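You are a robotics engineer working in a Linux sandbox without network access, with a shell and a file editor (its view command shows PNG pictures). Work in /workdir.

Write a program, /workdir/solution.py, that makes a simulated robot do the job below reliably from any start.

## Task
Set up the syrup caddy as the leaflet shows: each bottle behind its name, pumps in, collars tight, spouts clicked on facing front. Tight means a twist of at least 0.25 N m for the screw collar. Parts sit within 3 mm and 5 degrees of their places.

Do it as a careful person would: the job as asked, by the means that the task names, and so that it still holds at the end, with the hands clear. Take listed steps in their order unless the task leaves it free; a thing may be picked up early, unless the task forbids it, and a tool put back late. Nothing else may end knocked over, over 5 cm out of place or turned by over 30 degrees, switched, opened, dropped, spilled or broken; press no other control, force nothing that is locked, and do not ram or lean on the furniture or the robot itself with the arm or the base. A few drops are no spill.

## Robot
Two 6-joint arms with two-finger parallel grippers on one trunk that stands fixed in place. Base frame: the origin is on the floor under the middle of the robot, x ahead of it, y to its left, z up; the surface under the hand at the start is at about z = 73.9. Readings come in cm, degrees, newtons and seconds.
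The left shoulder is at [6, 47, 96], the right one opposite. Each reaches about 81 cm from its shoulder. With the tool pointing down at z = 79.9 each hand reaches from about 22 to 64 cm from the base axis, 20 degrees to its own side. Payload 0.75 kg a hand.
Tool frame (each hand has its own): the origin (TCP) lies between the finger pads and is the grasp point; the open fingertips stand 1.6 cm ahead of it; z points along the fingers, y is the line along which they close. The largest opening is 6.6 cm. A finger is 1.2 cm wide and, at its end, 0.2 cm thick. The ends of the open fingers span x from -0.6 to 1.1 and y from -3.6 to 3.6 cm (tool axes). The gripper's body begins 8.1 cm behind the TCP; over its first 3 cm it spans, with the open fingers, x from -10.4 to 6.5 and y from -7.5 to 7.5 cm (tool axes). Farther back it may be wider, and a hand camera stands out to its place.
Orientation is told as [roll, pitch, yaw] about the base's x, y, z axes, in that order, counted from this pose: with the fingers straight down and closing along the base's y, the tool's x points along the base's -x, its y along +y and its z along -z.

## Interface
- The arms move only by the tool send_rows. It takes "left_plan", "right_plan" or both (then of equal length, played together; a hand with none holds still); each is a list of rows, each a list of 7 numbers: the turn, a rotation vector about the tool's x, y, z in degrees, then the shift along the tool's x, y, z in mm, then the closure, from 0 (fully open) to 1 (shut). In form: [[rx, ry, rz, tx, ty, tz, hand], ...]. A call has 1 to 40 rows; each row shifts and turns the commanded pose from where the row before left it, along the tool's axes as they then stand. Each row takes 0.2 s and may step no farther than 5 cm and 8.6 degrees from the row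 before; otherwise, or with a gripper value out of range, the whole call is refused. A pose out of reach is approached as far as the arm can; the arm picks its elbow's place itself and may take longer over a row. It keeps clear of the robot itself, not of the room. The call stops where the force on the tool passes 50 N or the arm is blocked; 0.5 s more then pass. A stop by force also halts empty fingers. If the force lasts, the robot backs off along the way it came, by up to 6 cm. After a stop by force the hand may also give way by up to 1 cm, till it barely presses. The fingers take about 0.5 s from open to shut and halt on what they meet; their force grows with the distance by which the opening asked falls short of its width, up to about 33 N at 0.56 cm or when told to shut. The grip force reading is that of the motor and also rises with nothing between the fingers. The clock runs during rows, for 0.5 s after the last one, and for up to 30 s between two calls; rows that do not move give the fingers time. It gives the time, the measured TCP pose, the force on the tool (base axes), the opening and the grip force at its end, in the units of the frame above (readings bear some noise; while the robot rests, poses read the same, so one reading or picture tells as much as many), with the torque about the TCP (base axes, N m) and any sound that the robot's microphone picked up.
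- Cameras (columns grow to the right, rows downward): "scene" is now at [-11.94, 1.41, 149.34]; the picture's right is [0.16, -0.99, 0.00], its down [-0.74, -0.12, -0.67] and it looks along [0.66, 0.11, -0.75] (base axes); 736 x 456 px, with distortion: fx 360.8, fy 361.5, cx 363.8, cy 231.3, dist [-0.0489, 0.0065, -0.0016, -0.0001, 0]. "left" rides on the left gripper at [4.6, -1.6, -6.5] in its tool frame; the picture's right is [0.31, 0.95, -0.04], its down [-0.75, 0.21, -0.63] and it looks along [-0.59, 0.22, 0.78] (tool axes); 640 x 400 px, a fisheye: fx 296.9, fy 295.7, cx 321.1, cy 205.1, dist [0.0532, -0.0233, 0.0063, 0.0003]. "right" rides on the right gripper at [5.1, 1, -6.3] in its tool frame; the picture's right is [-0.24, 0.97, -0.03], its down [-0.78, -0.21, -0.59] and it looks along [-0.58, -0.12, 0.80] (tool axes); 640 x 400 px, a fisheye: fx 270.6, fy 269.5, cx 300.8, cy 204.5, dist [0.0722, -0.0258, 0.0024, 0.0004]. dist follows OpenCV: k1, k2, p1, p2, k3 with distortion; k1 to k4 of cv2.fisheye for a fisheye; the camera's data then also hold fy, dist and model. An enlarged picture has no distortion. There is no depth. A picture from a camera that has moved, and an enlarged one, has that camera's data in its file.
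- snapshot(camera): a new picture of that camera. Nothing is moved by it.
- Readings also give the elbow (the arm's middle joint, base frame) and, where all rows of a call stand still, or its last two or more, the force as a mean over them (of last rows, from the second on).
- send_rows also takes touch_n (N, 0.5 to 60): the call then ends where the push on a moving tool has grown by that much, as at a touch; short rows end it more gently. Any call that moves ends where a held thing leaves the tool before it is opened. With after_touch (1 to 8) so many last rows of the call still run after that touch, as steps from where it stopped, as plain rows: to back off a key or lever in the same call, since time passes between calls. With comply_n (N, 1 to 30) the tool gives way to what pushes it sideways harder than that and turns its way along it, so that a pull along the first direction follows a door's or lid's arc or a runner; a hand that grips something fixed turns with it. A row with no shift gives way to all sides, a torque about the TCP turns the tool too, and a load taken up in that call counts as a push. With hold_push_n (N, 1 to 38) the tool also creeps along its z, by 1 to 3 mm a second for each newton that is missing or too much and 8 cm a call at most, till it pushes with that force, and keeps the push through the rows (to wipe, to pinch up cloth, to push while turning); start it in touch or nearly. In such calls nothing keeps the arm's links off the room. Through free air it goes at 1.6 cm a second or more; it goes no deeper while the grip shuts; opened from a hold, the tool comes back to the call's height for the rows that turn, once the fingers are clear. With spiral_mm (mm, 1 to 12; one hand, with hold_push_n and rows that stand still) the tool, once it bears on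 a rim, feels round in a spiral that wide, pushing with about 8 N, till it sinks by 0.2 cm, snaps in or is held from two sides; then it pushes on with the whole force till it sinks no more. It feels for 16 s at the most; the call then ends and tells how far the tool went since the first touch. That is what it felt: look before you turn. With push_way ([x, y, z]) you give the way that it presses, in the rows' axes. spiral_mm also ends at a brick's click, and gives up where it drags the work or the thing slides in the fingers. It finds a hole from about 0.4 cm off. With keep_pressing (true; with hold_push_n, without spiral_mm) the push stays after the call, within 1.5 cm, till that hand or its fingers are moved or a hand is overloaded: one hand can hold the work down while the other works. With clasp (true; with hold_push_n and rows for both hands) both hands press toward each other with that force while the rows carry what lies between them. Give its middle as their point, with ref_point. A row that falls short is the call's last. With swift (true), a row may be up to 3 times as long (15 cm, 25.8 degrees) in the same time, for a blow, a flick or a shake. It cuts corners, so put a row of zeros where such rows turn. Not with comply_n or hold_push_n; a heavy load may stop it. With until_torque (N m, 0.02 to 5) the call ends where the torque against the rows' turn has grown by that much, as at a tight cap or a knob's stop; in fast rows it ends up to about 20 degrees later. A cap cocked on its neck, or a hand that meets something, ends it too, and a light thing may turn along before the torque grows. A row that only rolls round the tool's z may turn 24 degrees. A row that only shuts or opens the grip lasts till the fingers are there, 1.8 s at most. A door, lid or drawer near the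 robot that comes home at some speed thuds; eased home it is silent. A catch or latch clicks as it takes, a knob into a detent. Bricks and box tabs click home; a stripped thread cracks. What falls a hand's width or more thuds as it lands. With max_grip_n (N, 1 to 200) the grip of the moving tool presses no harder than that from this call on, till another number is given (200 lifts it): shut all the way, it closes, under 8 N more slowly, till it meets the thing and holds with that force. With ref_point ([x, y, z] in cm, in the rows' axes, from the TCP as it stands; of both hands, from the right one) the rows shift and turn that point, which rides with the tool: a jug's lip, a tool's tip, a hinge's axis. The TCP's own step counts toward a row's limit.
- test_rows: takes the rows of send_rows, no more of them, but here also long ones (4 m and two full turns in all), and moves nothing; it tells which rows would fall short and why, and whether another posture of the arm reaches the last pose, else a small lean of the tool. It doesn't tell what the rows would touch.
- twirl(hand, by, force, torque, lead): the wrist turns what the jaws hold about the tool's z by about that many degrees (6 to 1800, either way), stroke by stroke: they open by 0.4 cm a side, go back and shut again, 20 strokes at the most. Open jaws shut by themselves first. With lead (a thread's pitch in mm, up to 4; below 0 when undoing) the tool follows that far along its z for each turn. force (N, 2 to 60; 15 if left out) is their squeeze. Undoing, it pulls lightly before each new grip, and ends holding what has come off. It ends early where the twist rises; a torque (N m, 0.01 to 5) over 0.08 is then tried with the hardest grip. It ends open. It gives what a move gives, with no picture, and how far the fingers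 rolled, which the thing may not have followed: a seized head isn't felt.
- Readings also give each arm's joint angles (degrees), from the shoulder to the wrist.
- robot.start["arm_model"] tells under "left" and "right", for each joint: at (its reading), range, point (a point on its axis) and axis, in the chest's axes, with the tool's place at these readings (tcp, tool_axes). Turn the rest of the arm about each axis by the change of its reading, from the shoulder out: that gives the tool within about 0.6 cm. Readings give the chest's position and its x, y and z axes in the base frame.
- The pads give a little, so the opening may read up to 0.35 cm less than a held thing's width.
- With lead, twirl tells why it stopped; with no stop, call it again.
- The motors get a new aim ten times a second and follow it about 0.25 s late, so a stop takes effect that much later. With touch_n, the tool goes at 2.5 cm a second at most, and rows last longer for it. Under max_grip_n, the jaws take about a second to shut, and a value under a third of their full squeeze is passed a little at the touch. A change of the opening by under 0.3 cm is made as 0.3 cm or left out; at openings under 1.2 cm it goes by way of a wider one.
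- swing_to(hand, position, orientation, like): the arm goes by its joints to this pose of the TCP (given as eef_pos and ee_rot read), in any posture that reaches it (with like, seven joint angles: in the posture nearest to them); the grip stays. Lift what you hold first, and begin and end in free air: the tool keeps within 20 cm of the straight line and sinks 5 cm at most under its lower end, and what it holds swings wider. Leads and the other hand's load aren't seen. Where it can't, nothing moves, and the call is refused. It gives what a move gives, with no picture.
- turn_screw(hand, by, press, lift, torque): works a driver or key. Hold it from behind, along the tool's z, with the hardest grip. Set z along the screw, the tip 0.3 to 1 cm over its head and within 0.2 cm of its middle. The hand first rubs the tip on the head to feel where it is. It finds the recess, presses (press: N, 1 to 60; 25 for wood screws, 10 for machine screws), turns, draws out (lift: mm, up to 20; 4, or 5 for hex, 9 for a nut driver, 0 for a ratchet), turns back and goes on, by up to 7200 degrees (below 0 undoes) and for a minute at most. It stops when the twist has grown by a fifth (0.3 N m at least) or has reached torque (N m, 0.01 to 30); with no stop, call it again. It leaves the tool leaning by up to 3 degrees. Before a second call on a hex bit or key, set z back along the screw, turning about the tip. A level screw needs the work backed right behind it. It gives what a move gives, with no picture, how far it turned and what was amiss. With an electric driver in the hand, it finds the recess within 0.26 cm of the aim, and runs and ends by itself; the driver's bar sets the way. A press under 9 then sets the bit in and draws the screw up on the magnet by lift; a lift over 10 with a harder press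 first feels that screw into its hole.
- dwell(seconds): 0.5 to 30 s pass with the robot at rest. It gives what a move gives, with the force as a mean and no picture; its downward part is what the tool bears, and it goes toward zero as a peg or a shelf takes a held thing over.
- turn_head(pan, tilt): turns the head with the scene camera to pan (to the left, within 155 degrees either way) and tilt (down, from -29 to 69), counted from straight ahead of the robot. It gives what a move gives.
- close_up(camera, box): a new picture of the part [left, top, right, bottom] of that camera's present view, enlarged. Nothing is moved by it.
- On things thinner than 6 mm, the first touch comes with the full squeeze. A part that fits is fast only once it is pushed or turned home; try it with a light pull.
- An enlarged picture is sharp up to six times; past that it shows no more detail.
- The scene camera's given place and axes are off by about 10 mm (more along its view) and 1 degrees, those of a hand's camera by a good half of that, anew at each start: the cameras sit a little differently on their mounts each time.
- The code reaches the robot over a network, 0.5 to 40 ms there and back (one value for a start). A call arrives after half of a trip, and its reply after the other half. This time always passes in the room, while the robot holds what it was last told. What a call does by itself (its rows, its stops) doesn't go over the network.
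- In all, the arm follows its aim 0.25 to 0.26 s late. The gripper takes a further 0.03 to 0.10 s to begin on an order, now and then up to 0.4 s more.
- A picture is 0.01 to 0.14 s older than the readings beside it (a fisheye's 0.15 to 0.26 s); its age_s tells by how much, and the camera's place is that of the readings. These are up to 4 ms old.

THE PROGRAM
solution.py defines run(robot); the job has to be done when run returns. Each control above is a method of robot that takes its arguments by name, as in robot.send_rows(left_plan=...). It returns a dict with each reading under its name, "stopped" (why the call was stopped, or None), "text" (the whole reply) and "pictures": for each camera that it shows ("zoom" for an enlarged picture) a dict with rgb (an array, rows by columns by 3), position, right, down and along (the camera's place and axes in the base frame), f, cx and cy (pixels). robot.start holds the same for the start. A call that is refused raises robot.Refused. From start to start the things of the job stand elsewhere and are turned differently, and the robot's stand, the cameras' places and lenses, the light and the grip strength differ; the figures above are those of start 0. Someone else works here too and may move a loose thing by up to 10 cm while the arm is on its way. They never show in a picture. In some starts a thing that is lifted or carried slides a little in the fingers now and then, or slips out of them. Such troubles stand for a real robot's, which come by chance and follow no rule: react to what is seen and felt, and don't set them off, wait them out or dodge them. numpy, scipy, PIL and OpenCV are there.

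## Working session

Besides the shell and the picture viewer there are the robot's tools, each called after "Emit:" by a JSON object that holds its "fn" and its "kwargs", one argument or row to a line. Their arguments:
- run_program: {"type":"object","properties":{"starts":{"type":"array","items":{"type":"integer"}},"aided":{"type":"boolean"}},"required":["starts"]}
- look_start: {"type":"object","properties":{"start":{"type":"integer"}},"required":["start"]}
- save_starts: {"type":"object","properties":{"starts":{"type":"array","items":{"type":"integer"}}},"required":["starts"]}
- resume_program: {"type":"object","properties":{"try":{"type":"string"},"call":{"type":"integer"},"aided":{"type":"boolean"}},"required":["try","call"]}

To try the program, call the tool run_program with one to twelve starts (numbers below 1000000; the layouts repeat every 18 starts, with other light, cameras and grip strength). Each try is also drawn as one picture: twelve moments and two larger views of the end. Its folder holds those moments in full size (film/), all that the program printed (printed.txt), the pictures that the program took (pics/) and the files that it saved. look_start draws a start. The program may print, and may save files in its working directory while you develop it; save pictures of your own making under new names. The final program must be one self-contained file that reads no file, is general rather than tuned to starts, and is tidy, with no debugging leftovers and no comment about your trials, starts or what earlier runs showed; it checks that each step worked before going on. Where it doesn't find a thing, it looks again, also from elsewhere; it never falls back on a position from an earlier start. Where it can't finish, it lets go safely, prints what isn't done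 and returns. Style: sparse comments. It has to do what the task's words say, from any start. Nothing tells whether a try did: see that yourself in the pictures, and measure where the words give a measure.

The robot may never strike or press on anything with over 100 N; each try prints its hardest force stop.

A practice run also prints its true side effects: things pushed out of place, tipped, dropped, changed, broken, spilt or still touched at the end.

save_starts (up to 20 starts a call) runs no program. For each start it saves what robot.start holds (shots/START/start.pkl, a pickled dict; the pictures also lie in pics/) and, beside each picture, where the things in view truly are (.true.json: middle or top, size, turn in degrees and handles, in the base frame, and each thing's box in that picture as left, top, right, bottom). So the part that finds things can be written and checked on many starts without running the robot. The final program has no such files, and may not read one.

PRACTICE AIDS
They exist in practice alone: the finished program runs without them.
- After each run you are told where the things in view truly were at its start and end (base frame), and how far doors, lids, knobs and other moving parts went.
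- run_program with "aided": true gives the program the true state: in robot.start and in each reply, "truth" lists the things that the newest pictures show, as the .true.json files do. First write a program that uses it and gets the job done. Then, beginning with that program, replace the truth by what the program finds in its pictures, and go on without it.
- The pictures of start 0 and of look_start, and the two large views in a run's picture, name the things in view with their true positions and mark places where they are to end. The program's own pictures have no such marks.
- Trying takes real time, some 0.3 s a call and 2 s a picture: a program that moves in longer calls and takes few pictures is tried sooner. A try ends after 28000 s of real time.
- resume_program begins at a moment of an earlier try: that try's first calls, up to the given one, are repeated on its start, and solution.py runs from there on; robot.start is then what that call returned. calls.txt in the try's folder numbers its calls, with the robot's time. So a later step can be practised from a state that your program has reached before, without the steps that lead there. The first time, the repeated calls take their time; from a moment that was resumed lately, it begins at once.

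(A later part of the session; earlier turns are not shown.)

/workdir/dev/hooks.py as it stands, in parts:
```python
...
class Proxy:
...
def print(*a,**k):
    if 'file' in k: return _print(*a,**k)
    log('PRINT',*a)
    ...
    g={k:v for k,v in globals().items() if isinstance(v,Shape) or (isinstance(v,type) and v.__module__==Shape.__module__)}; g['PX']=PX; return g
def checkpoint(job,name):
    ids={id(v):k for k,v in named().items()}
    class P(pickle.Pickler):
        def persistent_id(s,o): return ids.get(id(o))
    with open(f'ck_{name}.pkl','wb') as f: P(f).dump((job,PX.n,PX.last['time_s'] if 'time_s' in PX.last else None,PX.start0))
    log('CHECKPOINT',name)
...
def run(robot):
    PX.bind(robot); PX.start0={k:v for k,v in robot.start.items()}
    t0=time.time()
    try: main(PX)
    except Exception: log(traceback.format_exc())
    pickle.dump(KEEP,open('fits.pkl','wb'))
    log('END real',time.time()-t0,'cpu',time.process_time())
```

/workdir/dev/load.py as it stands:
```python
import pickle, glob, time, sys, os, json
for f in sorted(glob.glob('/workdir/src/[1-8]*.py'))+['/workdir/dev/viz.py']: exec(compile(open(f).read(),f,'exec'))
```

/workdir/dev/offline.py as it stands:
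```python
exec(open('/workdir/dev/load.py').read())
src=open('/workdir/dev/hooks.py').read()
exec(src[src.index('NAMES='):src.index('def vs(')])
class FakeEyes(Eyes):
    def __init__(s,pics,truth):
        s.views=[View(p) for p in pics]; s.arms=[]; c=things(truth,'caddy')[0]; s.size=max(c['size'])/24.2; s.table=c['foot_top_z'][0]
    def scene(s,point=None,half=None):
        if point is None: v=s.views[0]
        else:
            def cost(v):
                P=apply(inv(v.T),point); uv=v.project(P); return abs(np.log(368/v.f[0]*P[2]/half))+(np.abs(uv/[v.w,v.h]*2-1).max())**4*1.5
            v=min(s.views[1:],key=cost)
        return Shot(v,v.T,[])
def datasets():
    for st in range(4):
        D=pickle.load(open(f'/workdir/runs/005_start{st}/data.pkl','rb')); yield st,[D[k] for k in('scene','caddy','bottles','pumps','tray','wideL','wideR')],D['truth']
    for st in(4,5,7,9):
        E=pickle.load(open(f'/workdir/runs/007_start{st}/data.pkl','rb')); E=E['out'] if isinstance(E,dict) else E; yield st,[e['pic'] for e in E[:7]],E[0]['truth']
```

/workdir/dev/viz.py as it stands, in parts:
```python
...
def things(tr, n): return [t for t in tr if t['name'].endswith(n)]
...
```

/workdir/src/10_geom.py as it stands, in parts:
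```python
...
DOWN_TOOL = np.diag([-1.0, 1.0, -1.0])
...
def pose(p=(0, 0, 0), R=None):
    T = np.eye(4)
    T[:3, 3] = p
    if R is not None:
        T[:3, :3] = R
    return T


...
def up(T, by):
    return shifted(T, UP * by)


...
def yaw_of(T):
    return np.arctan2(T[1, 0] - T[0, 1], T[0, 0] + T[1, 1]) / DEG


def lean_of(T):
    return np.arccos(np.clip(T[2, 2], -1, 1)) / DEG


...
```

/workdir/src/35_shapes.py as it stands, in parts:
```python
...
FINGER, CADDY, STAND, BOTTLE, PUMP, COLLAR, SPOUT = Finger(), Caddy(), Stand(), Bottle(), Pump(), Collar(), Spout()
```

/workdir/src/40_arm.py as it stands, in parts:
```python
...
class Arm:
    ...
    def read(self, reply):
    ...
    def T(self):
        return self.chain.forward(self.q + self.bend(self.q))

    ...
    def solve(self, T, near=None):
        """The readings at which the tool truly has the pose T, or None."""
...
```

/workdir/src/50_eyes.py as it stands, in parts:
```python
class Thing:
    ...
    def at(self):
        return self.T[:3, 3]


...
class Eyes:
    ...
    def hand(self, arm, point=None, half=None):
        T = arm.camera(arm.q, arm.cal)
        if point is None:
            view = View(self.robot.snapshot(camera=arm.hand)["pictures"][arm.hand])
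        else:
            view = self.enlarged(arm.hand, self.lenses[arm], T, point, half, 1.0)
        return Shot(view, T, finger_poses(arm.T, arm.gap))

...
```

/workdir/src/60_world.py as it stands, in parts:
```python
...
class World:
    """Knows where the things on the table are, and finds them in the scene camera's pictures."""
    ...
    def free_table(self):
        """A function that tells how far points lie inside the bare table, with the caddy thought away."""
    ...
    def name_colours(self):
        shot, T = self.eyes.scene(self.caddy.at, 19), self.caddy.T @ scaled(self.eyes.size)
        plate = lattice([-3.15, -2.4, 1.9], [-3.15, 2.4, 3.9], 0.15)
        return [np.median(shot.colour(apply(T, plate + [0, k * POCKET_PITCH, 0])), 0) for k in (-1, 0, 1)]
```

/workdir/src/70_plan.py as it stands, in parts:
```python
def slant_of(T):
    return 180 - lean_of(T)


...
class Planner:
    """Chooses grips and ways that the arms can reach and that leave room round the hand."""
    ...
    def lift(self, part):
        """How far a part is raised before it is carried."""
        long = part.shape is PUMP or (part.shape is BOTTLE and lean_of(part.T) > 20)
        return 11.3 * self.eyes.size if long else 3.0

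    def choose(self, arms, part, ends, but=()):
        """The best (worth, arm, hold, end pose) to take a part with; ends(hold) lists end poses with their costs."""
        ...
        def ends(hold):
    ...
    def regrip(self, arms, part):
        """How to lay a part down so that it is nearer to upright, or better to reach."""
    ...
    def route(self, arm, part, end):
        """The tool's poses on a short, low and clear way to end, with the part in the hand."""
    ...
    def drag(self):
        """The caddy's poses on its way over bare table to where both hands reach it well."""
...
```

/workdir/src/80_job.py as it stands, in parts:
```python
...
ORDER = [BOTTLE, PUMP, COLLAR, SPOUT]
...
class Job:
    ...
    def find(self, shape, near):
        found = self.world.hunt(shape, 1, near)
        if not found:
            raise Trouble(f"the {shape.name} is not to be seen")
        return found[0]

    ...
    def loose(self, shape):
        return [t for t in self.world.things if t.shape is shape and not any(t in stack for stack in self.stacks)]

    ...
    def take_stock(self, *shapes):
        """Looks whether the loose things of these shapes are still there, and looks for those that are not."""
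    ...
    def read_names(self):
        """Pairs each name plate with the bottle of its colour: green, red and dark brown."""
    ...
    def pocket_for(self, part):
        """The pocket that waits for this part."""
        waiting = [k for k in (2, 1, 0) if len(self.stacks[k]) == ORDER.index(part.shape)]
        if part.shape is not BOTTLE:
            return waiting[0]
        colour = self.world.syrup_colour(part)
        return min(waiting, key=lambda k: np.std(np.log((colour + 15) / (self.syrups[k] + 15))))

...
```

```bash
        collar = self.stacks[k][2]
        fit = self.eyes.measure([collar], shots, [0.15, 0.15, 0.5, 0.02, 0.02, 0], {0: 0.4, 1: 0.4, 2: 1.2}, self.world.things, blur=4)
        if fit.score < 0.35:
            raise Trouble("the collar is not to be seen on its bottle")
        collar.T = fit.T
        return collar.at[2] - self.seat(COLLAR, k)[2, 3] + THREAD_TRAVEL * self.eyes.size

    def tighten(self, k):
        arm, collar = self.right, self.stacks[k][2]
        if arm.parked:
            self.follow_caddy()
        self.grip_from_above(collar, pose(collar.at + UP * 1.7 - tool(arm.heading(collar.at))[:, 0] * 0, tool(arm.heading(collar.at))))
        for by in (660, 120, 120, 120, 120):
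            reply = arm.read(self.robot.twirl(hand=arm.hand, by=by, lead=4, torque=TWIST, force=15))
            if reply["stopped"]:
                break
        arm.swing(arm.q)
        self.let_go(arm, 5.5)
        height = self.collar_height(k, [self.eyes.hand(arm, collar.at, 6)])
        if "twist" not in str(reply["stopped"]) or height > 0.35:
            raise Trouble("the collar is not yet tight")
        self.stacks[k][1].T[:2, 3] = collar.at[:2]
        self.tight.add(k)

    def click(self, k):
        arm = self.right
        q, point = arm.q.copy(), apply(arm.T, SPOUT.pad)
        for newtons in (12, 19, 26, 32, 38):
            if "snap" not in arm.heard and arm.force[2] < 38:
                arm.press(q, newtons, point)
        if "snap" in arm.heard:
            self.clicked.add(k)

    def face_front(self, k):
        """Looks at a spout; turns it to the front and presses it home if need be."""
        arm, spout, eyes = self.right, self.stacks[k][3], self.eyes
        for _ in range(4):
            seat = self.seat(SPOUT, k)
            R = tool(yaw_of(self.world.caddy.T) + 30)
            view = pose(spout.at + UP * 6.5, R)
            if arm.parked:
                self.follow_caddy()
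                arm.travel(self.hover(arm, view))
            arm.closure = 0.0
            arm.travel(view)
            shots = [eyes.hand(arm, self.world.core(spout), 6), eyes.scene(spout.at, 16)]
            fit = eyes.measure([spout], shots[:1], [0.2, 0.2, 0.15, 0, 0, 0.1], {0: 0.5, 1: 0.5, 5: 0.15}, self.world.things,
                               guesses=[pose(spout.at, about_z(yaw_of(spout.T)))], blur=4)
            if fit.score < 0.35:
                raise Trouble("the spout is not to be seen on its pump")
            spout.T = fit.T
            askew = wrap(yaw_of(seat) - yaw_of(spout.T))
            if abs(askew) < 2.2 and k in self.clicked:
                self.facing.add(k)
                return
            grips = [spout.T @ pose(SPOUT.core * eyes.size - R @ SPOUT.pad, R) for R in map(tool, (180, 205, 155, 0))]
            turns = [pose(spout.at, about_z(a)) @ pose(-spout.at) for a in np.linspace(0, askew, 8)]
            grip = max(grips, key=lambda T: min(arm.ease(*[move @ T for move in turns]), 15))
            self.grip_from_above(spout, grip)
            arm.heard = ""
            arm.jaws(0)
            arm.move(*[move @ grip for move in turns], speed=1)
            if k not in self.clicked:
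                self.click(k)
            spout.T = turns[-1] @ spout.T
            self.let_go(arm, 5)
        raise Trouble("the spout does not click on facing front")

    # The whole job

    def work(self):
        self.persist(self.open_eyes, tries=2)
        self.persist(self.fetch_caddy, tries=4)
        self.calibrate_arms()
        self.persist(self.read_names, tries=3)
        for shape, count in itertools.product(ORDER, (1, 2, 3)):
            self.fit_on(shape, count)

    def fit_on(self, shape, count):
        self.persist(self.add_part, shape, count)
        for k, stack in enumerate(self.stacks):
            if len(stack) == 3 and k not in self.tight:
                self.persist(self.tighten, k, tries=3)
            if len(stack) == 4 and k not in self.facing:
                self.persist(self.face_front, k, tries=3)


class Held:
    def __init__(self, arm, part):
        self.arm, self.part, self.origin, self.grip = arm, part, part.T.copy(), inv(arm.T) @ part.T

    def tool_for(self, T):
        return T @ inv(self.grip)
EOF
python - <<'EOF'
s=open('/workdir/dev/hooks.py').read()
s=s.replace("log('  see',ths[0].name,","if not QUIET[0]: log('  see',sys._getframe(1).f_code.co_name,ths[0].shape.name,").replace("import pickle,","import sys, pickle,")
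s=s.replace("    for s in shots:\n        S=","    for s in shots if not QUIET[0] else []:\n        S=").replace("KEEP=[]\n","KEEP=[]; QUIET=[0]\n")
s=s.replace("def named():",'''def traced(cls,name,quiet=False,after=None,before=None):
    f=getattr(cls,name)
    @functools.wraps(f)
    def g(self,*a,**k):
        t0=time.process_time()
        if before: log(name.upper(),*before(self,*a))
        QUIET[0]+=quiet
        try: r=f(self,*a,**k)
        finally: QUIET[0]-=quiet
        if after: log(' ',name,*after(self,r,*a),f'{time.process_time()-t0:.1f}s')
        return r
    setattr(cls,name,g)
def keep_thing(w,t,shot): KEEP.append((shot.n,[(type(t.shape).__name__,shot.back@t.T@scaled(w.eyes.size),1)])); return shot.n
traced(World,'scan',True,lambda s,r,shape,n,rests,wide,c:[shape.name,len(r),'of',n,'rests',len(rests),'pic',wide.n])
traced(World,'confirm',True,lambda s,r,t,shot:[t.shape.name,r,vs(t),keep_thing(s,t,shot)])
traced(World,'refresh',True,lambda s,r,ts:[len(ts),'lost',[(t.shape.name,t.at) for t in ts if t not in s.things]])
traced(World,'syrup_colour',after=lambda s,r,b:[r]); traced(World,'name_colours',after=lambda s,r:r)
traced(Planner,'choose',after=lambda s,r,arms,part,*a:[r[0]]+([r[1].hand,'slant',slant_of(r[2]),'pick',slant_of(part.T@r[2]),'place',slant_of(r[3]@r[2]),show(r[3])] if r[1] else []))
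traced(Planner,'route',after=lambda s,r,*a:[len(r),[T[:3,3].round().astype(int).tolist() for T in r[::4]]])
traced(Planner,'drag',after=lambda s,r:[show(T) for T in r])
traced(Eyes,'calibrate',after=lambda s,r:[s.size,s.table,show(r)])
traced(Arm,'jaws',after=lambda s,r,g:[g,s.gap])
traced(Arm,'press',after=lambda s,r,q,n,p:[n,s.force,s.moment,s.T[:3,3]])
traced(Arm,'settle',after=lambda s,r,g,*a:[(s.T-g)[:3,3]])
traced(Job,'lower',after=lambda s,r,end,*a:[r,(s.held.arm.T@s.held.grip-end)[:3,3],s.held.arm.force])
traced(Job,'collar_height',after=lambda s,r,*a:[r])
traced(Job,'add_part',before=lambda s,sh,n:[sh.name,n,'t',PX.time])
for n_ in('fetch_caddy','sight_caddy','take','put_on','set_down','tighten','face_front','search_by_hand'): traced(Job,n_,before=lambda s,*a:[x for x in a if isinstance(x,int)])
_print=print
def print(*a,**k):
    if 'file' in k: return _print(*a,**k)
    log('PRINT',*a)
def verdict(job):
    job.eyes.scene(); T=[t for t in PX.truth if 'centre' in t]; C=true_pose(things(T,'caddy')[0]); s=max(things(T,'caddy')[0]['size'])/24.2; out=[]
    for n in('bottle','syrup pump','collar','spout'):
        row=[]
        for t in sorted(things(T,n),key=lambda t:t['centre'][1]):
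            U=inv(C)@true_pose(t); p=U[:3,3]; row.append(f"{t['name'][:4] if n=='bottle' else ''}({p[0]:.1f} {wrap(p[1],7.82*s):.1f} z{p[2]/s:.2f} y{wrap(yaw_of(U)+180,{'bottle':90,'spout':360}.get(n,1e-3)):.0f} t{t['tilt']})")
        out.append(n[-6:]+' '+' '.join(row))
    log('VERDICT',show(C),' | '.join(out))
def named():''')
s=s.replace("s.last=r\n","s.last=r; s.time=r.get('time_s',s.time)\n").replace("n=0; truth","time=0; n=0; truth")
open('/workdir/dev/hooks.py','w').write(s)
EOF
cat > dev/main5.py <<'EOF'
_fit_on=Job.fit_on
def fit_on(self,shape,count):
    checkpoint(self,f'{shape.name}{count}'); _fit_on(self,shape,count)
Job.fit_on=fit_on
def main(robot):
    job = Job(robot)
    try: job.work()
    finally:
        job.clear_hands(); checkpoint(job,'end')
        if PX.truth: verdict(job)
EOF
cat > mk.sh <<'EOF'
#!/bin/bash
cd /workdir; for f in src/[1-8]*.py dev/hooks.py "$@"; do cat $f; echo; echo; done > solution.py; python -c "exec(compile(open('solution.py').read(),'solution.py','exec'))"
EOF
chmod +x mk.sh; ./mk.sh dev/main5.py; ls -la runs/009_start0/*.pkl; df -h /workdir | tail -1
```

```text
-rw-r--r-- 1 agent agent 36057213 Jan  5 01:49 runs/009_start0/ck_bottles.pkl
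-rw-r--r-- 1 agent agent 36057241 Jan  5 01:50 runs/009_start0/ck_pumps.pkl
-rw-r--r-- 1 agent agent 36057014 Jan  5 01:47 runs/009_start0/ck_set.pkl
-rw-r--r-- 1 agent agent   172460 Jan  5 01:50 runs/009_start0/fits.pkl
/dev/vda        252G  2.6G   79G   4% /
```

```bash
cd /workdir && python - <<'EOF'
s=open('/workdir/dev/hooks.py').read()
s=s.replace("def checkpoint(","View.__getstate__=lambda v:{k:x for k,x in v.__dict__.items() if k not in('rgb','smooth','fields','usable')}\ndef checkpoint(")
s=s.replace("PX.start0={k:v for k,v in robot.start.items()}","PX.start0={k:v for k,v in robot.start.items() if k!='pictures'}")
open('/workdir/dev/hooks.py','w').write(s)
EOF
cat >> dev/offline.py <<'EOF'
class FakeRobot:
    def __init__(s,st): s.start=pickle.load(open(f'/workdir/shots/{st}/start.pkl','rb'))
def fake_job(st,pics,truth):
    job=Job(FakeRobot(st)); E=job.eyes=FakeEyes(pics,truth); W=job.world=World(E); job.planner=Planner(W)
    W.caddy=job.find(CADDY,0); job.take_stock(STAND,*ORDER); return job
EOF
cat > t2.py <<'EOF'
exec(open('dev/offline.py').read())
np.set_printoptions(precision=1)
for st,pics,truth in datasets():
    if st not in(1,4): continue
    job=fake_job(st,pics,truth); W,P,E=job.world,job.planner,job.eyes
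    t0=time.time(); way=P.drag(); print(st,'drag',W.caddy.at,round(yaw_of(W.caddy.T)),[(T[:2,3],round(yaw_of(T))) for T in way],round(time.time()-t0,1))
    job.read_names(); print(job.syrups,W.name_colours())
    free=W.free_table(); W.free_table=lambda:free
    W.caddy.T=way[1]
    for shape in ORDER:
      for _ in range(3):
        part=sorted(job.loose(shape),key=lambda t:t.at[0])[0]; k=job.pocket_for(part); t0=time.time()
        v,arm,hold,end=P.choose(job.arms if shape is BOTTLE else job.arms[::-1],part,job.ends(shape,k),job.stacks[k]); t1=time.time()
        G=part.T@hold; arm.q=arm.solve(up(G,P.lift(part))); p0=part.at.copy(); part.T=up(part.T,P.lift(part))
        r=P.route(arm,part,up(end@hold,shape.rise+1.2))
        print(shape.name,k,p0[:2],round(v,2),arm.hand,round(slant_of(hold)),'yaws',round(yaw_of(G[:3,:3]@DOWN_TOOL)),round(yaw_of((end@hold)[:3,:3]@DOWN_TOOL)),f'{t1-t0:.1f}s {time.time()-t1:.1f}s',*[T[:3,3].round().astype(int) for T in r[::4]])
        part.T=end; job.stacks[k].append(part)
    if st==1:
      for shape in ORDER:
        for i,rest in enumerate(shape.fallen):
          out=[]; t0=time.time()
          for R in rest[::6]:
            part=Thing(shape,pose([42,15 if shape is BOTTLE else -24,0] if shape is BOTTLE else [33,-34,0],R)); part.T[2,3]=E.table-(shape.points@R[2]).min()*E.size; W.things.append(part)
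            arms=job.arms if shape is BOTTLE else job.arms[::-1]
            v,arm,hold,end=P.choose(arms,part,job.ends(shape,1),job.stacks[1]); how='direct'
            if not arm:
                how='regrip'
                try: v,arm,hold,end=P.regrip(arms,part)
                except Trouble: how='NONE'
            out.append(how+(f' {v:.1f} {arm.hand[0]} a{slant_of(hold):.0f} p{slant_of(part.T@hold):.0f} e{lean_of(end):.0f}' if arm else '')); W.things.remove(part)
          print(shape.name,round(lean_of(R)),out,f'{time.time()-t0:.0f}s')
EOF
python t2.py
```

```text
1 drag [ 54.4 -11.3  73.6] 19 [(array([40.4, -6.2]), 19), (array([32., -7.]), 0)] 0.1
{1: array([41.7, 85.6, 18. ], dtype=float32), 0: array([41.8, 32. , 37. ], dtype=float32), 2: array([109.7,  20.5,  33.6], dtype=float32)} [array([50.3, 32.3, 25.7], dtype=float32), array([ 37.5, 113.8,  35. ], dtype=float32), array([117.1,  24.4,  30.1], dtype=float32)]Traceback (most recent call last):
  File "/workdir/t2.py", line 14, in <module>
    G=part.T@hold; arm.q=arm.solve(up(G,P.lift(part))); p0=part.at.copy(); part.T=up(part.T,P.lift(part))
      ~~~~~~^~~~~
ValueError: matmul: Input operand 1 does not have enough dimensions (has 0, gufunc core with signature (n?,k),(k,m?)->(n?,m?) requires 1)
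```

```bash
cd /workdir && ls && wc -l src/* && cat src/10_geom.py src/20_view.py src/30_fit.py
```

```text
dev
mk.sh
mont.py
old
pics
runs
shots
solution.py
src
start0
t.py
t2.py
t3.py
   86 src/10_geom.py
  159 src/20_view.py
  175 src/30_fit.py
  161 src/35_shapes.py
  247 src/40_arm.py
  157 src/50_eyes.py
  170 src/60_world.py
  160 src/70_plan.py
  515 src/80_job.py
 1830 total
import functools
import itertools

import cv2
import numpy as np
from scipy.optimize import least_squares
from scipy.spatial import ConvexHull
from scipy.spatial.transform import Rotation

DEG = np.pi / 180
UP = np.array([0.0, 0.0, 1.0])
DOWN_TOOL = np.diag([-1.0, 1.0, -1.0])


def turn(v):
    return cv2.Rodrigues(np.array(v, float))[0]


def turn_of(R):
    return Rotation.from_matrix(R).as_rotvec()


def about_z(degrees):
    return turn(UP * degrees * DEG)


def unit(v):
    return v / (np.linalg.norm(v, axis=-1, keepdims=True) + 1e-12)


def norm(v):
    return float(np.linalg.norm(v))


def wrap(angle, period=360.0):
    return (angle + period / 2) % period - period / 2


def pose(p=(0, 0, 0), R=None):
    T = np.eye(4)
    T[:3, 3] = p
    if R is not None:
        T[:3, :3] = R
    return T


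def inv(T):
    return np.linalg.inv(T)


def apply(T, points):
    return np.asarray(points, float) @ T[:3, :3].T + T[:3, 3]


def step(x):
    """The small motion given by three shifts and a rotation vector."""
    return pose(x[:3], turn(x[3:6]))


def scaled(s):
    return np.diag([s, s, s, 1.0])


def shifted(T, by):
    return pose(by) @ T


def up(T, by):
    return shifted(T, UP * by)


def back(T, by):
    return T @ pose(-UP * by)


def yaw_of(T):
    return np.arctan2(T[1, 0] - T[0, 1], T[0, 0] + T[1, 1]) / DEG


def lean_of(T):
    return np.arccos(np.clip(T[2, 2], -1, 1)) / DEG


def tool(yaw, tilt=0.0):
    """Tool axes with the fingers tilted from straight down toward the heading yaw."""
    return about_z(yaw) @ turn([0, -tilt * DEG, 0]) @ DOWN_TOOL
class View:
    """A picture with its lens; T is the camera's pose as the robot tells it."""

    def __init__(self, pic):
        self.rgb = np.asarray(pic["rgb"], np.float32)
        self.h, self.w = self.rgb.shape[:2]
        self.f = np.array([pic["f"], pic.get("fy", pic["f"])])
        self.c = np.array([pic["cx"], pic["cy"]])
        self.model, self.dist = pic.get("model"), pic.get("dist")
        u, _, vt = np.linalg.svd(np.array([pic["right"], pic["down"], pic["along"]]).T)
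        self.T = pose(pic["position"], u @ vt)
        self.smooth = cv2.GaussianBlur(self.rgb, (0, 0), 0.8)
        self.fields = {}
        self.usable = np.zeros((self.h, self.w), np.uint8)
        self.usable[3:-3, 3:-3] = 1
        if self.model == "fisheye":
            v, u = np.mgrid[:self.h, :self.w]
            radius = np.hypot(u - self.c[0], v - self.c[1])
            lit = radius[self.smooth.max(2) > 25]
            self.usable[radius > np.percentile(lit, 99.9) - 6] = 0

    def project(self, P):
        x, y, z = P[..., 0], P[..., 1], P[..., 2]
        k = self.dist
        if self.model == "fisheye":
            r = np.hypot(x, y) + 1e-9
            t = np.minimum(np.arctan2(r, z), 1.6)
            t2 = t * t
            g = t * (1 + t2 * (k[0] + t2 * (k[1] + t2 * (k[2] + t2 * k[3])))) / r
            a, b = x * g, y * g
        else:
            z = np.maximum(z, 1e-3)
            a, b = x / z, y / z
            if k is not None:
                r2 = np.minimum(a * a + b * b, 4.0)
                g = 1 + r2 * (k[0] + r2 * (k[1] + r2 * k[4]))
                a, b = (a * g + 2 * k[2] * a * b + k[3] * (r2 + 2 * a * a),
                        b * g + 2 * k[3] * a * b + k[2] * (r2 + 2 * b * b))
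        return np.stack([a, b], -1) * self.f + self.c

    def rays(self, uv):
        ab = (np.asarray(uv, float) - self.c) / self.f
        if self.model == "fisheye":
            k, r = self.dist, np.linalg.norm(ab, axis=-1, keepdims=True) + 1e-9
            t = r
            for _ in range(8):
                t2 = t * t
                t = r / (1 + t2 * (k[0] + t2 * (k[1] + t2 * (k[2] + t2 * k[3]))))
            return np.concatenate([ab / r * np.sin(t), np.cos(t)], -1)
        P = np.concatenate([ab, np.ones_like(ab[..., :1])], -1)
        if self.dist is not None:
            for _ in range(8):
                P[..., :2] += (uv - self.project(P)) / self.f
        return unit(P)

    def sees(self, uv):
        u, v = np.rint(np.clip(uv, 0, [self.w - 1, self.h - 1])).astype(int).T
        return self.usable[v, u].T > 0

    def sample(self, uv, image=None):
        image = self.smooth if image is None else image
        flat = np.clip(uv, -9, 9999).reshape(-1, 2).astype(np.float32)
        grid = np.resize(flat, (-(-len(flat) // 512), 512, 2))
        out = cv2.remap(image, grid, None, cv2.INTER_LINEAR, borderMode=cv2.BORDER_REPLICATE)
        return out.reshape(-1, *image.shape[2:])[:len(flat)].reshape(*uv.shape[:-1], *image.shape[2:])


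class Hull:
    def __init__(self, corners):
        self.planes = np.unique(ConvexHull(corners).equations.round(6), axis=0)

    def span(self, eye, d, skin):
        """Where the rays eye + t d enter and leave the solid, grown by skin."""
        rate = d @ self.planes[:, :3].T + 1e-12
        t = (skin - self.planes[:, 3] - self.planes[:, :3] @ eye) / rate
        return np.where(rate < 0, t, -np.inf).max(1), np.where(rate > 0, t, np.inf).min(1)

    def distance(self, points):
        return (points @ self.planes[:, :3].T + self.planes[:, 3]).max(1)


def box(low, high):
    return Hull(list(itertools.product(*zip(low, high))))


class Drum:
    def __init__(self, r, z0, z1):
        self.r, self.slab = r, box([-r, -r, z0], [r, r, z1])

    def span(self, eye, d, skin):
        enter, leave = self.slab.span(eye, d, skin)
        a = (d[:, :2] ** 2).sum(1) + 1e-12
        b = d[:, :2] @ eye[:2] / a
        root = np.sqrt(np.maximum(b * b - (eye[:2] @ eye[:2] - (self.r + skin) ** 2) / a, 0))
        return np.maximum(enter, -b - root), np.minimum(leave, -b + root)

    def distance(self, points):
        return np.maximum(self.slab.distance(points), np.hypot(*points[:, :2].T) - self.r)


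def hidden(solids, eye, points, skin):
    out = np.zeros(len(points), bool)
    for solid in solids:
        enter, leave = solid.span(eye, points - eye, skin)
        out |= (enter < leave) & (enter < 1) & (leave > 0)
    return out


# An edge is a set of rows: point, tangent, outward direction, kind, weight.
ANY, LIGHT, DARK, TINT = 0, 1, 2, 3


def edge(points, tangent, outward, kind, weight):
    rows = np.zeros((len(points), 11))
    rows[:, :3], rows[:, 3:6], rows[:, 6:9], rows[:, 9], rows[:, 10] = points, tangent, outward, kind, weight
    return rows


def line(a, b, n, outward=(0, 0, 0), kind=ANY, weight=1.0):
    a, b = np.array(a, float), np.array(b, float)
    return edge(a + np.outer((np.arange(n) + 0.7) / (n + 0.4), b - a), unit(b - a), outward, kind, weight)


def frame(corners, counts, kind=ANY, weight=1.0):
    c = np.array(corners, float)
    return np.vstack([line(c[i - 1], c[i], counts[i % 2], unit((c[i - 1] + c[i]) / 2 - c.mean(0)), kind, weight)
                      for i in range(4)])


def ring(r, z, n, kind=ANY, weight=1.0, half=0, eye=None):
    """A circle round the axis; half 1 keeps the arc whose wall faces the eye, -1 the other."""
    t = np.arange(n) * 2 * np.pi / n
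    out = np.stack([np.cos(t), np.sin(t), 0 * t], 1)
    rows = edge(out * r + UP * z, np.cross(UP, out), out, kind, weight)
    return rows[half * (out @ eye - r) > 0] if half else rows


def rod(a, b, r, eye, n, kind=ANY, weight=1.0):
    """The two outlines of a round rod."""
    a, b = np.array(a, float), np.array(b, float)
    axis = unit(b - a)
    to_eye = eye - a - axis * ((eye - a) @ axis)
    c = min(r / norm(to_eye), 1.0)
    sides = [unit(to_eye) * c + s * np.cross(axis, unit(to_eye)) * np.sqrt(1 - c * c) for s in (-1, 1)]
    return np.vstack([line(a + r * o, b + r * o, n, o, kind, weight) for o in sides])


def rim(r, z, face, eye, n, kind, weight=1.0):
    """The arc of a round end, facing up (1) or down (-1), that lies on the outline."""
    return ring(r, z, n, kind, weight, -1 if face * (eye[2] - z) > 0 else 1, eye)


def dome(centre, r, eye, n, kind=ANY, weight=1.0, way=UP):
    """The outline of the half of a ball that faces the given way."""
    sight = unit(eye - centre)
    across = unit(np.cross(sight, way))
    t = (np.arange(n) + 0.5) * 2 * np.pi / n
    out = np.outer(np.cos(t), across) + np.outer(np.sin(t), np.cross(sight, across))
    return edge(centre + r * out, np.cross(sight, out), out, kind, weight)[out @ way > 0]
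class Outline:
    """The visible edge points of a shape that stands at M in a camera's frame."""

    def __init__(self, view, shape, M, others=()):
        eye = inv(M)[:3, 3]
        rows = shape.edges(eye)
        rows = rows[~hidden(shape.solids, eye, rows[:, :3], -0.04)]
        self.total = max(rows[:, 10].sum(), 1e-6)
        P = apply(M, rows[:, :3])
        keep = view.sees(view.project(P)) & (P[:, 2] > 0.5)
        for other, N in others:
            N = inv(N)
            keep &= ~hidden(other.solids, N[:3, 3], apply(N, P), 0.08)
        rows = rows[keep]
        self.view, self.points, self.kind, self.weight = view, rows[:, :3], rows[:, 9], rows[:, 10]
        self.uv = view.project(P[keep])
        self.tangent = unit(view.project(apply(M, self.points + 0.01 * rows[:, 3:6])) - self.uv)
        self.normal = self.tangent[:, ::-1] * [1, -1]
        outward = view.project(apply(M, self.points + 0.01 * rows[:, 6:9])) - self.uv
        self.normal[(outward * self.normal).sum(1) < 0] *= -1

    def scan(self, reach):
        """Edge strength, 0 to 1, at each pixel across the outline."""
        t = np.arange(-reach - 2, reach + 3.0)
        at = self.uv[:, None] + t[:, None] * self.normal[:, None]
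        colour = np.mean([self.view.sample(at + k * self.tangent[:, None]) for k in (-2, -1, 0, 1, 2)], 0)
        inner, outer = colour[:, :-2], colour[:, 2:]
        slope = np.linalg.norm(inner - outer, axis=2)
        contrast = np.linalg.norm(np.log((inner + 15) / (outer + 15)), axis=2)[:, 1:-1]
        kind = self.kind[:, None]
        whiter = inner.min(2) - outer.min(2)
        slope[(kind == LIGHT) & (whiter < 0)] = 0
        slope[(kind == TINT) & (whiter > 0)] = 0
        slope[(kind == DARK) & (inner.max(2) > outer.max(2))] = 0
        a, b, c = slope[:, :-2], slope[:, 1:-1], slope[:, 2:]
        peak = (b > a) & (b >= c) & (contrast > 0.04)
        self.offset = t[2:-2] + np.clip(0.5 * (a - c) / np.minimum(a - 2 * b + c, -1e-9), -0.5, 0.5)
        self.strength = np.where(peak, contrast / (contrast + 0.1), 0)

    def moved(self, M):
        return ((self.view.project(apply(M, self.points)) - self.uv) * self.normal).sum(1)

    def match(self, moved, width):
        """For each point the likeliest edge of the picture, and how well it agrees."""
        good = self.strength * np.exp(-0.5 * ((self.offset - moved[:, None]) / width) ** 2)
        best = good.argmax(1)
        rows = np.arange(len(best))
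        return self.offset[rows, best], good[rows, best]


def outlines(sights, reach=0):
    """sights: (view, shape, pose in the camera, weight); those of no weight only hide others."""
    found = []
    for i, (view, shape, M, weight) in enumerate(sights):
        if weight > 0:
            o = Outline(view, shape, M, [s[1:3] for j, s in enumerate(sights) if j != i and s[0] is view])
            o.index, o.weight, o.total = i, o.weight * weight, o.total * weight
            if len(o.points):
                found.append(o)
                if reach:
                    o.scan(reach)
    return found


def slopes(sights, x, spread, lines):
    """How far the outlines have moved at x, and how they move with each parameter's spread."""
    def moved(y):
        now = sights(y)
        return np.concatenate([o.moved(now[o.index][2]) for o in lines])

    base = moved(x)
    J = np.zeros((len(base), len(x)))
    for k in np.flatnonzero(spread):
        J[:, k] = (moved(x + np.eye(len(x))[k] * spread[k] * 1e-3) - base) * 1e3
    return base, J


class Fit:
    """Moves parameters x (zero beforehand, give or take spread) till the shapes' edges lie on the pictures'."""

    def __init__(self, sights, spread, x=None, widths=(5, 3, 2, 1.3, 1.0)):
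        spread = np.asarray(spread, float)
        x = np.zeros(len(spread)) if x is None else np.array(x, float)
        safe = np.where(spread > 0, spread, 1)
        self.x, self.score, self.seen, self.guess, self.doubt = x, 0.0, 0.0, 0, np.diag(spread ** 2)
        for width in widths:
            lines = outlines(sights(x), int(2.5 * width + 2))
            if not lines:
                return
            _, J = slopes(sights, x, spread, lines)
            weight = np.concatenate([o.weight for o in lines])
            cuts = np.cumsum([len(o.weight) for o in lines])[:-1]
            dz = np.zeros(len(x))
            for _ in range(6):
                pairs = [o.match(m, width) for o, m in zip(lines, np.split(J @ dz, cuts))]
                offset, good = map(np.concatenate, zip(*pairs))
                w = weight * good / (1.5 * width) ** 2
                H = J.T @ (J * w[:, None]) + np.eye(len(x))
                dz = np.linalg.solve(H, J.T @ (w * offset) - x / safe * (spread > 0))
            x = x + dz * spread
        self.x = x
        self.score = float(weight @ good / weight.sum())
        self.seen = float(weight.sum() / sum(o.total for o in lines))
        self.doubt = np.linalg.inv(H) * np.outer(spread, spread)

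    @property
    def worth(self):
        return self.score * (0.7 + 0.3 * self.seen)


def edge_field(view, blur):
    """Per pixel: the doubled direction of colour edges, and the ways in which it gets whiter and brighter."""
    if blur not in view.fields:
        def slope(a):
            return [cv2.Sobel(a, cv2.CV_32F, *d, scale=0.25) for d in ((1, 0), (0, 1))]

        colour = np.log(cv2.GaussianBlur(view.rgb, (0, 0), 1.1) + 30)
        gx, gy = slope(colour)
        xx, yy, xy = (gx * gx).sum(2), (gy * gy).sum(2), (gx * gy).sum(2)
        maps = [(xx - yy) / (xx + yy + 0.006), 2 * xy / (xx + yy + 0.006)]
        for level in (colour.min(2), colour.max(2)):
            gx, gy = slope(level)
            size = np.hypot(gx, gy)
            maps += [g * size / (size * size + 0.005) for g in (gx, gy)]
        view.fields[blur] = np.dstack([cv2.GaussianBlur(m * view.usable, (0, 0), blur) * view.usable for m in maps])
    return view.fields[blur]


def sweep(sights, reach, blur, keep):
    """The best-looking parameters on a grid; reach tells how far each one is varied."""
    axes = list(reach)
    lines = outlines(sights(np.zeros(6)))
    if not lines:
        return []
    nudged = [sights(np.eye(6)[k] * reach[k] * 0.01) for k in axes]
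    flows = [np.stack([o.view.project(apply(n[o.index][2], o.points)) - o.uv for n in nudged], 0) * 100 for o in lines]
    pixels = np.sqrt((np.concatenate(flows, 1) ** 2).sum(2).mean(1))
    counts = np.ceil(pixels / (1.3 * blur))
    counts = np.ceil(counts * min(1.0, (20000 / np.prod(2 * counts + 1)) ** (1 / len(axes))))
    trials = np.stack(np.meshgrid(*[np.arange(-n, n + 1) / max(n, 1) for n in counts]), -1).reshape(-1, len(axes))
    total = np.zeros(len(trials))
    for o, flow in zip(lines, flows):
        field = edge_field(o.view, blur)
        (nx, ny), kind = o.normal.T, o.kind
        white, dark = (kind == TINT) * 1.0 - (kind == LIGHT), kind == DARK
        plain = np.where(kind == ANY, 1.0, 0.5)
        wanted = np.stack([plain * (nx * nx - ny * ny), plain * 2 * nx * ny,
                           white * nx, white * ny, dark * nx, dark * ny], 1) * o.weight[:, None]
        for i in range(0, len(trials), 500):
            u, v = [np.clip(o.uv[:, k] + 0.5 + trials[i:i + 500] @ flow[..., k], 0, top - 1).astype(int)
                    for k, top in enumerate((o.view.w, o.view.h))]
            found = field.reshape(-1, 6).take(v * o.view.w + u, 0)
            total[i:i + 500] += found.reshape(len(u), -1) @ wanted.ravel().astype(np.float32)
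    total /= sum(0.7 * o.weight.sum() + 0.3 * o.total for o in lines)
    best = []
    for _ in range(keep):
        i = total.argmax()
        if total[i] <= 0:
            break
        x = np.zeros(6)
        x[axes] = trials[i] * [reach[k] for k in axes]
        best.append((total[i], x))
        total[np.linalg.norm((trials - trials[i]) * pixels, axis=1) < 2.5 * blur] = 0
    return best


def search(guesses, spread, reach, blur=3.0, keep=3):
    """The best fit that begins with a sweep round one of the guesses; its guess tells which."""
    found = sorted(((value, i, x) for i, sights in enumerate(guesses) for value, x in sweep(sights, reach, blur, keep)),
                   key=lambda c: -c[0])
    fits = []
    for _, i, x in [c for c in found[:keep] if c[0] > 0.6 * found[0][0]] or [(0, 0, None)]:
        fits.append(Fit(guesses[i], spread, x, (4, 2.5, 1.5, 1.0)))
        fits[-1].guess = i
    return max(fits, key=lambda fit: fit.worth)
```

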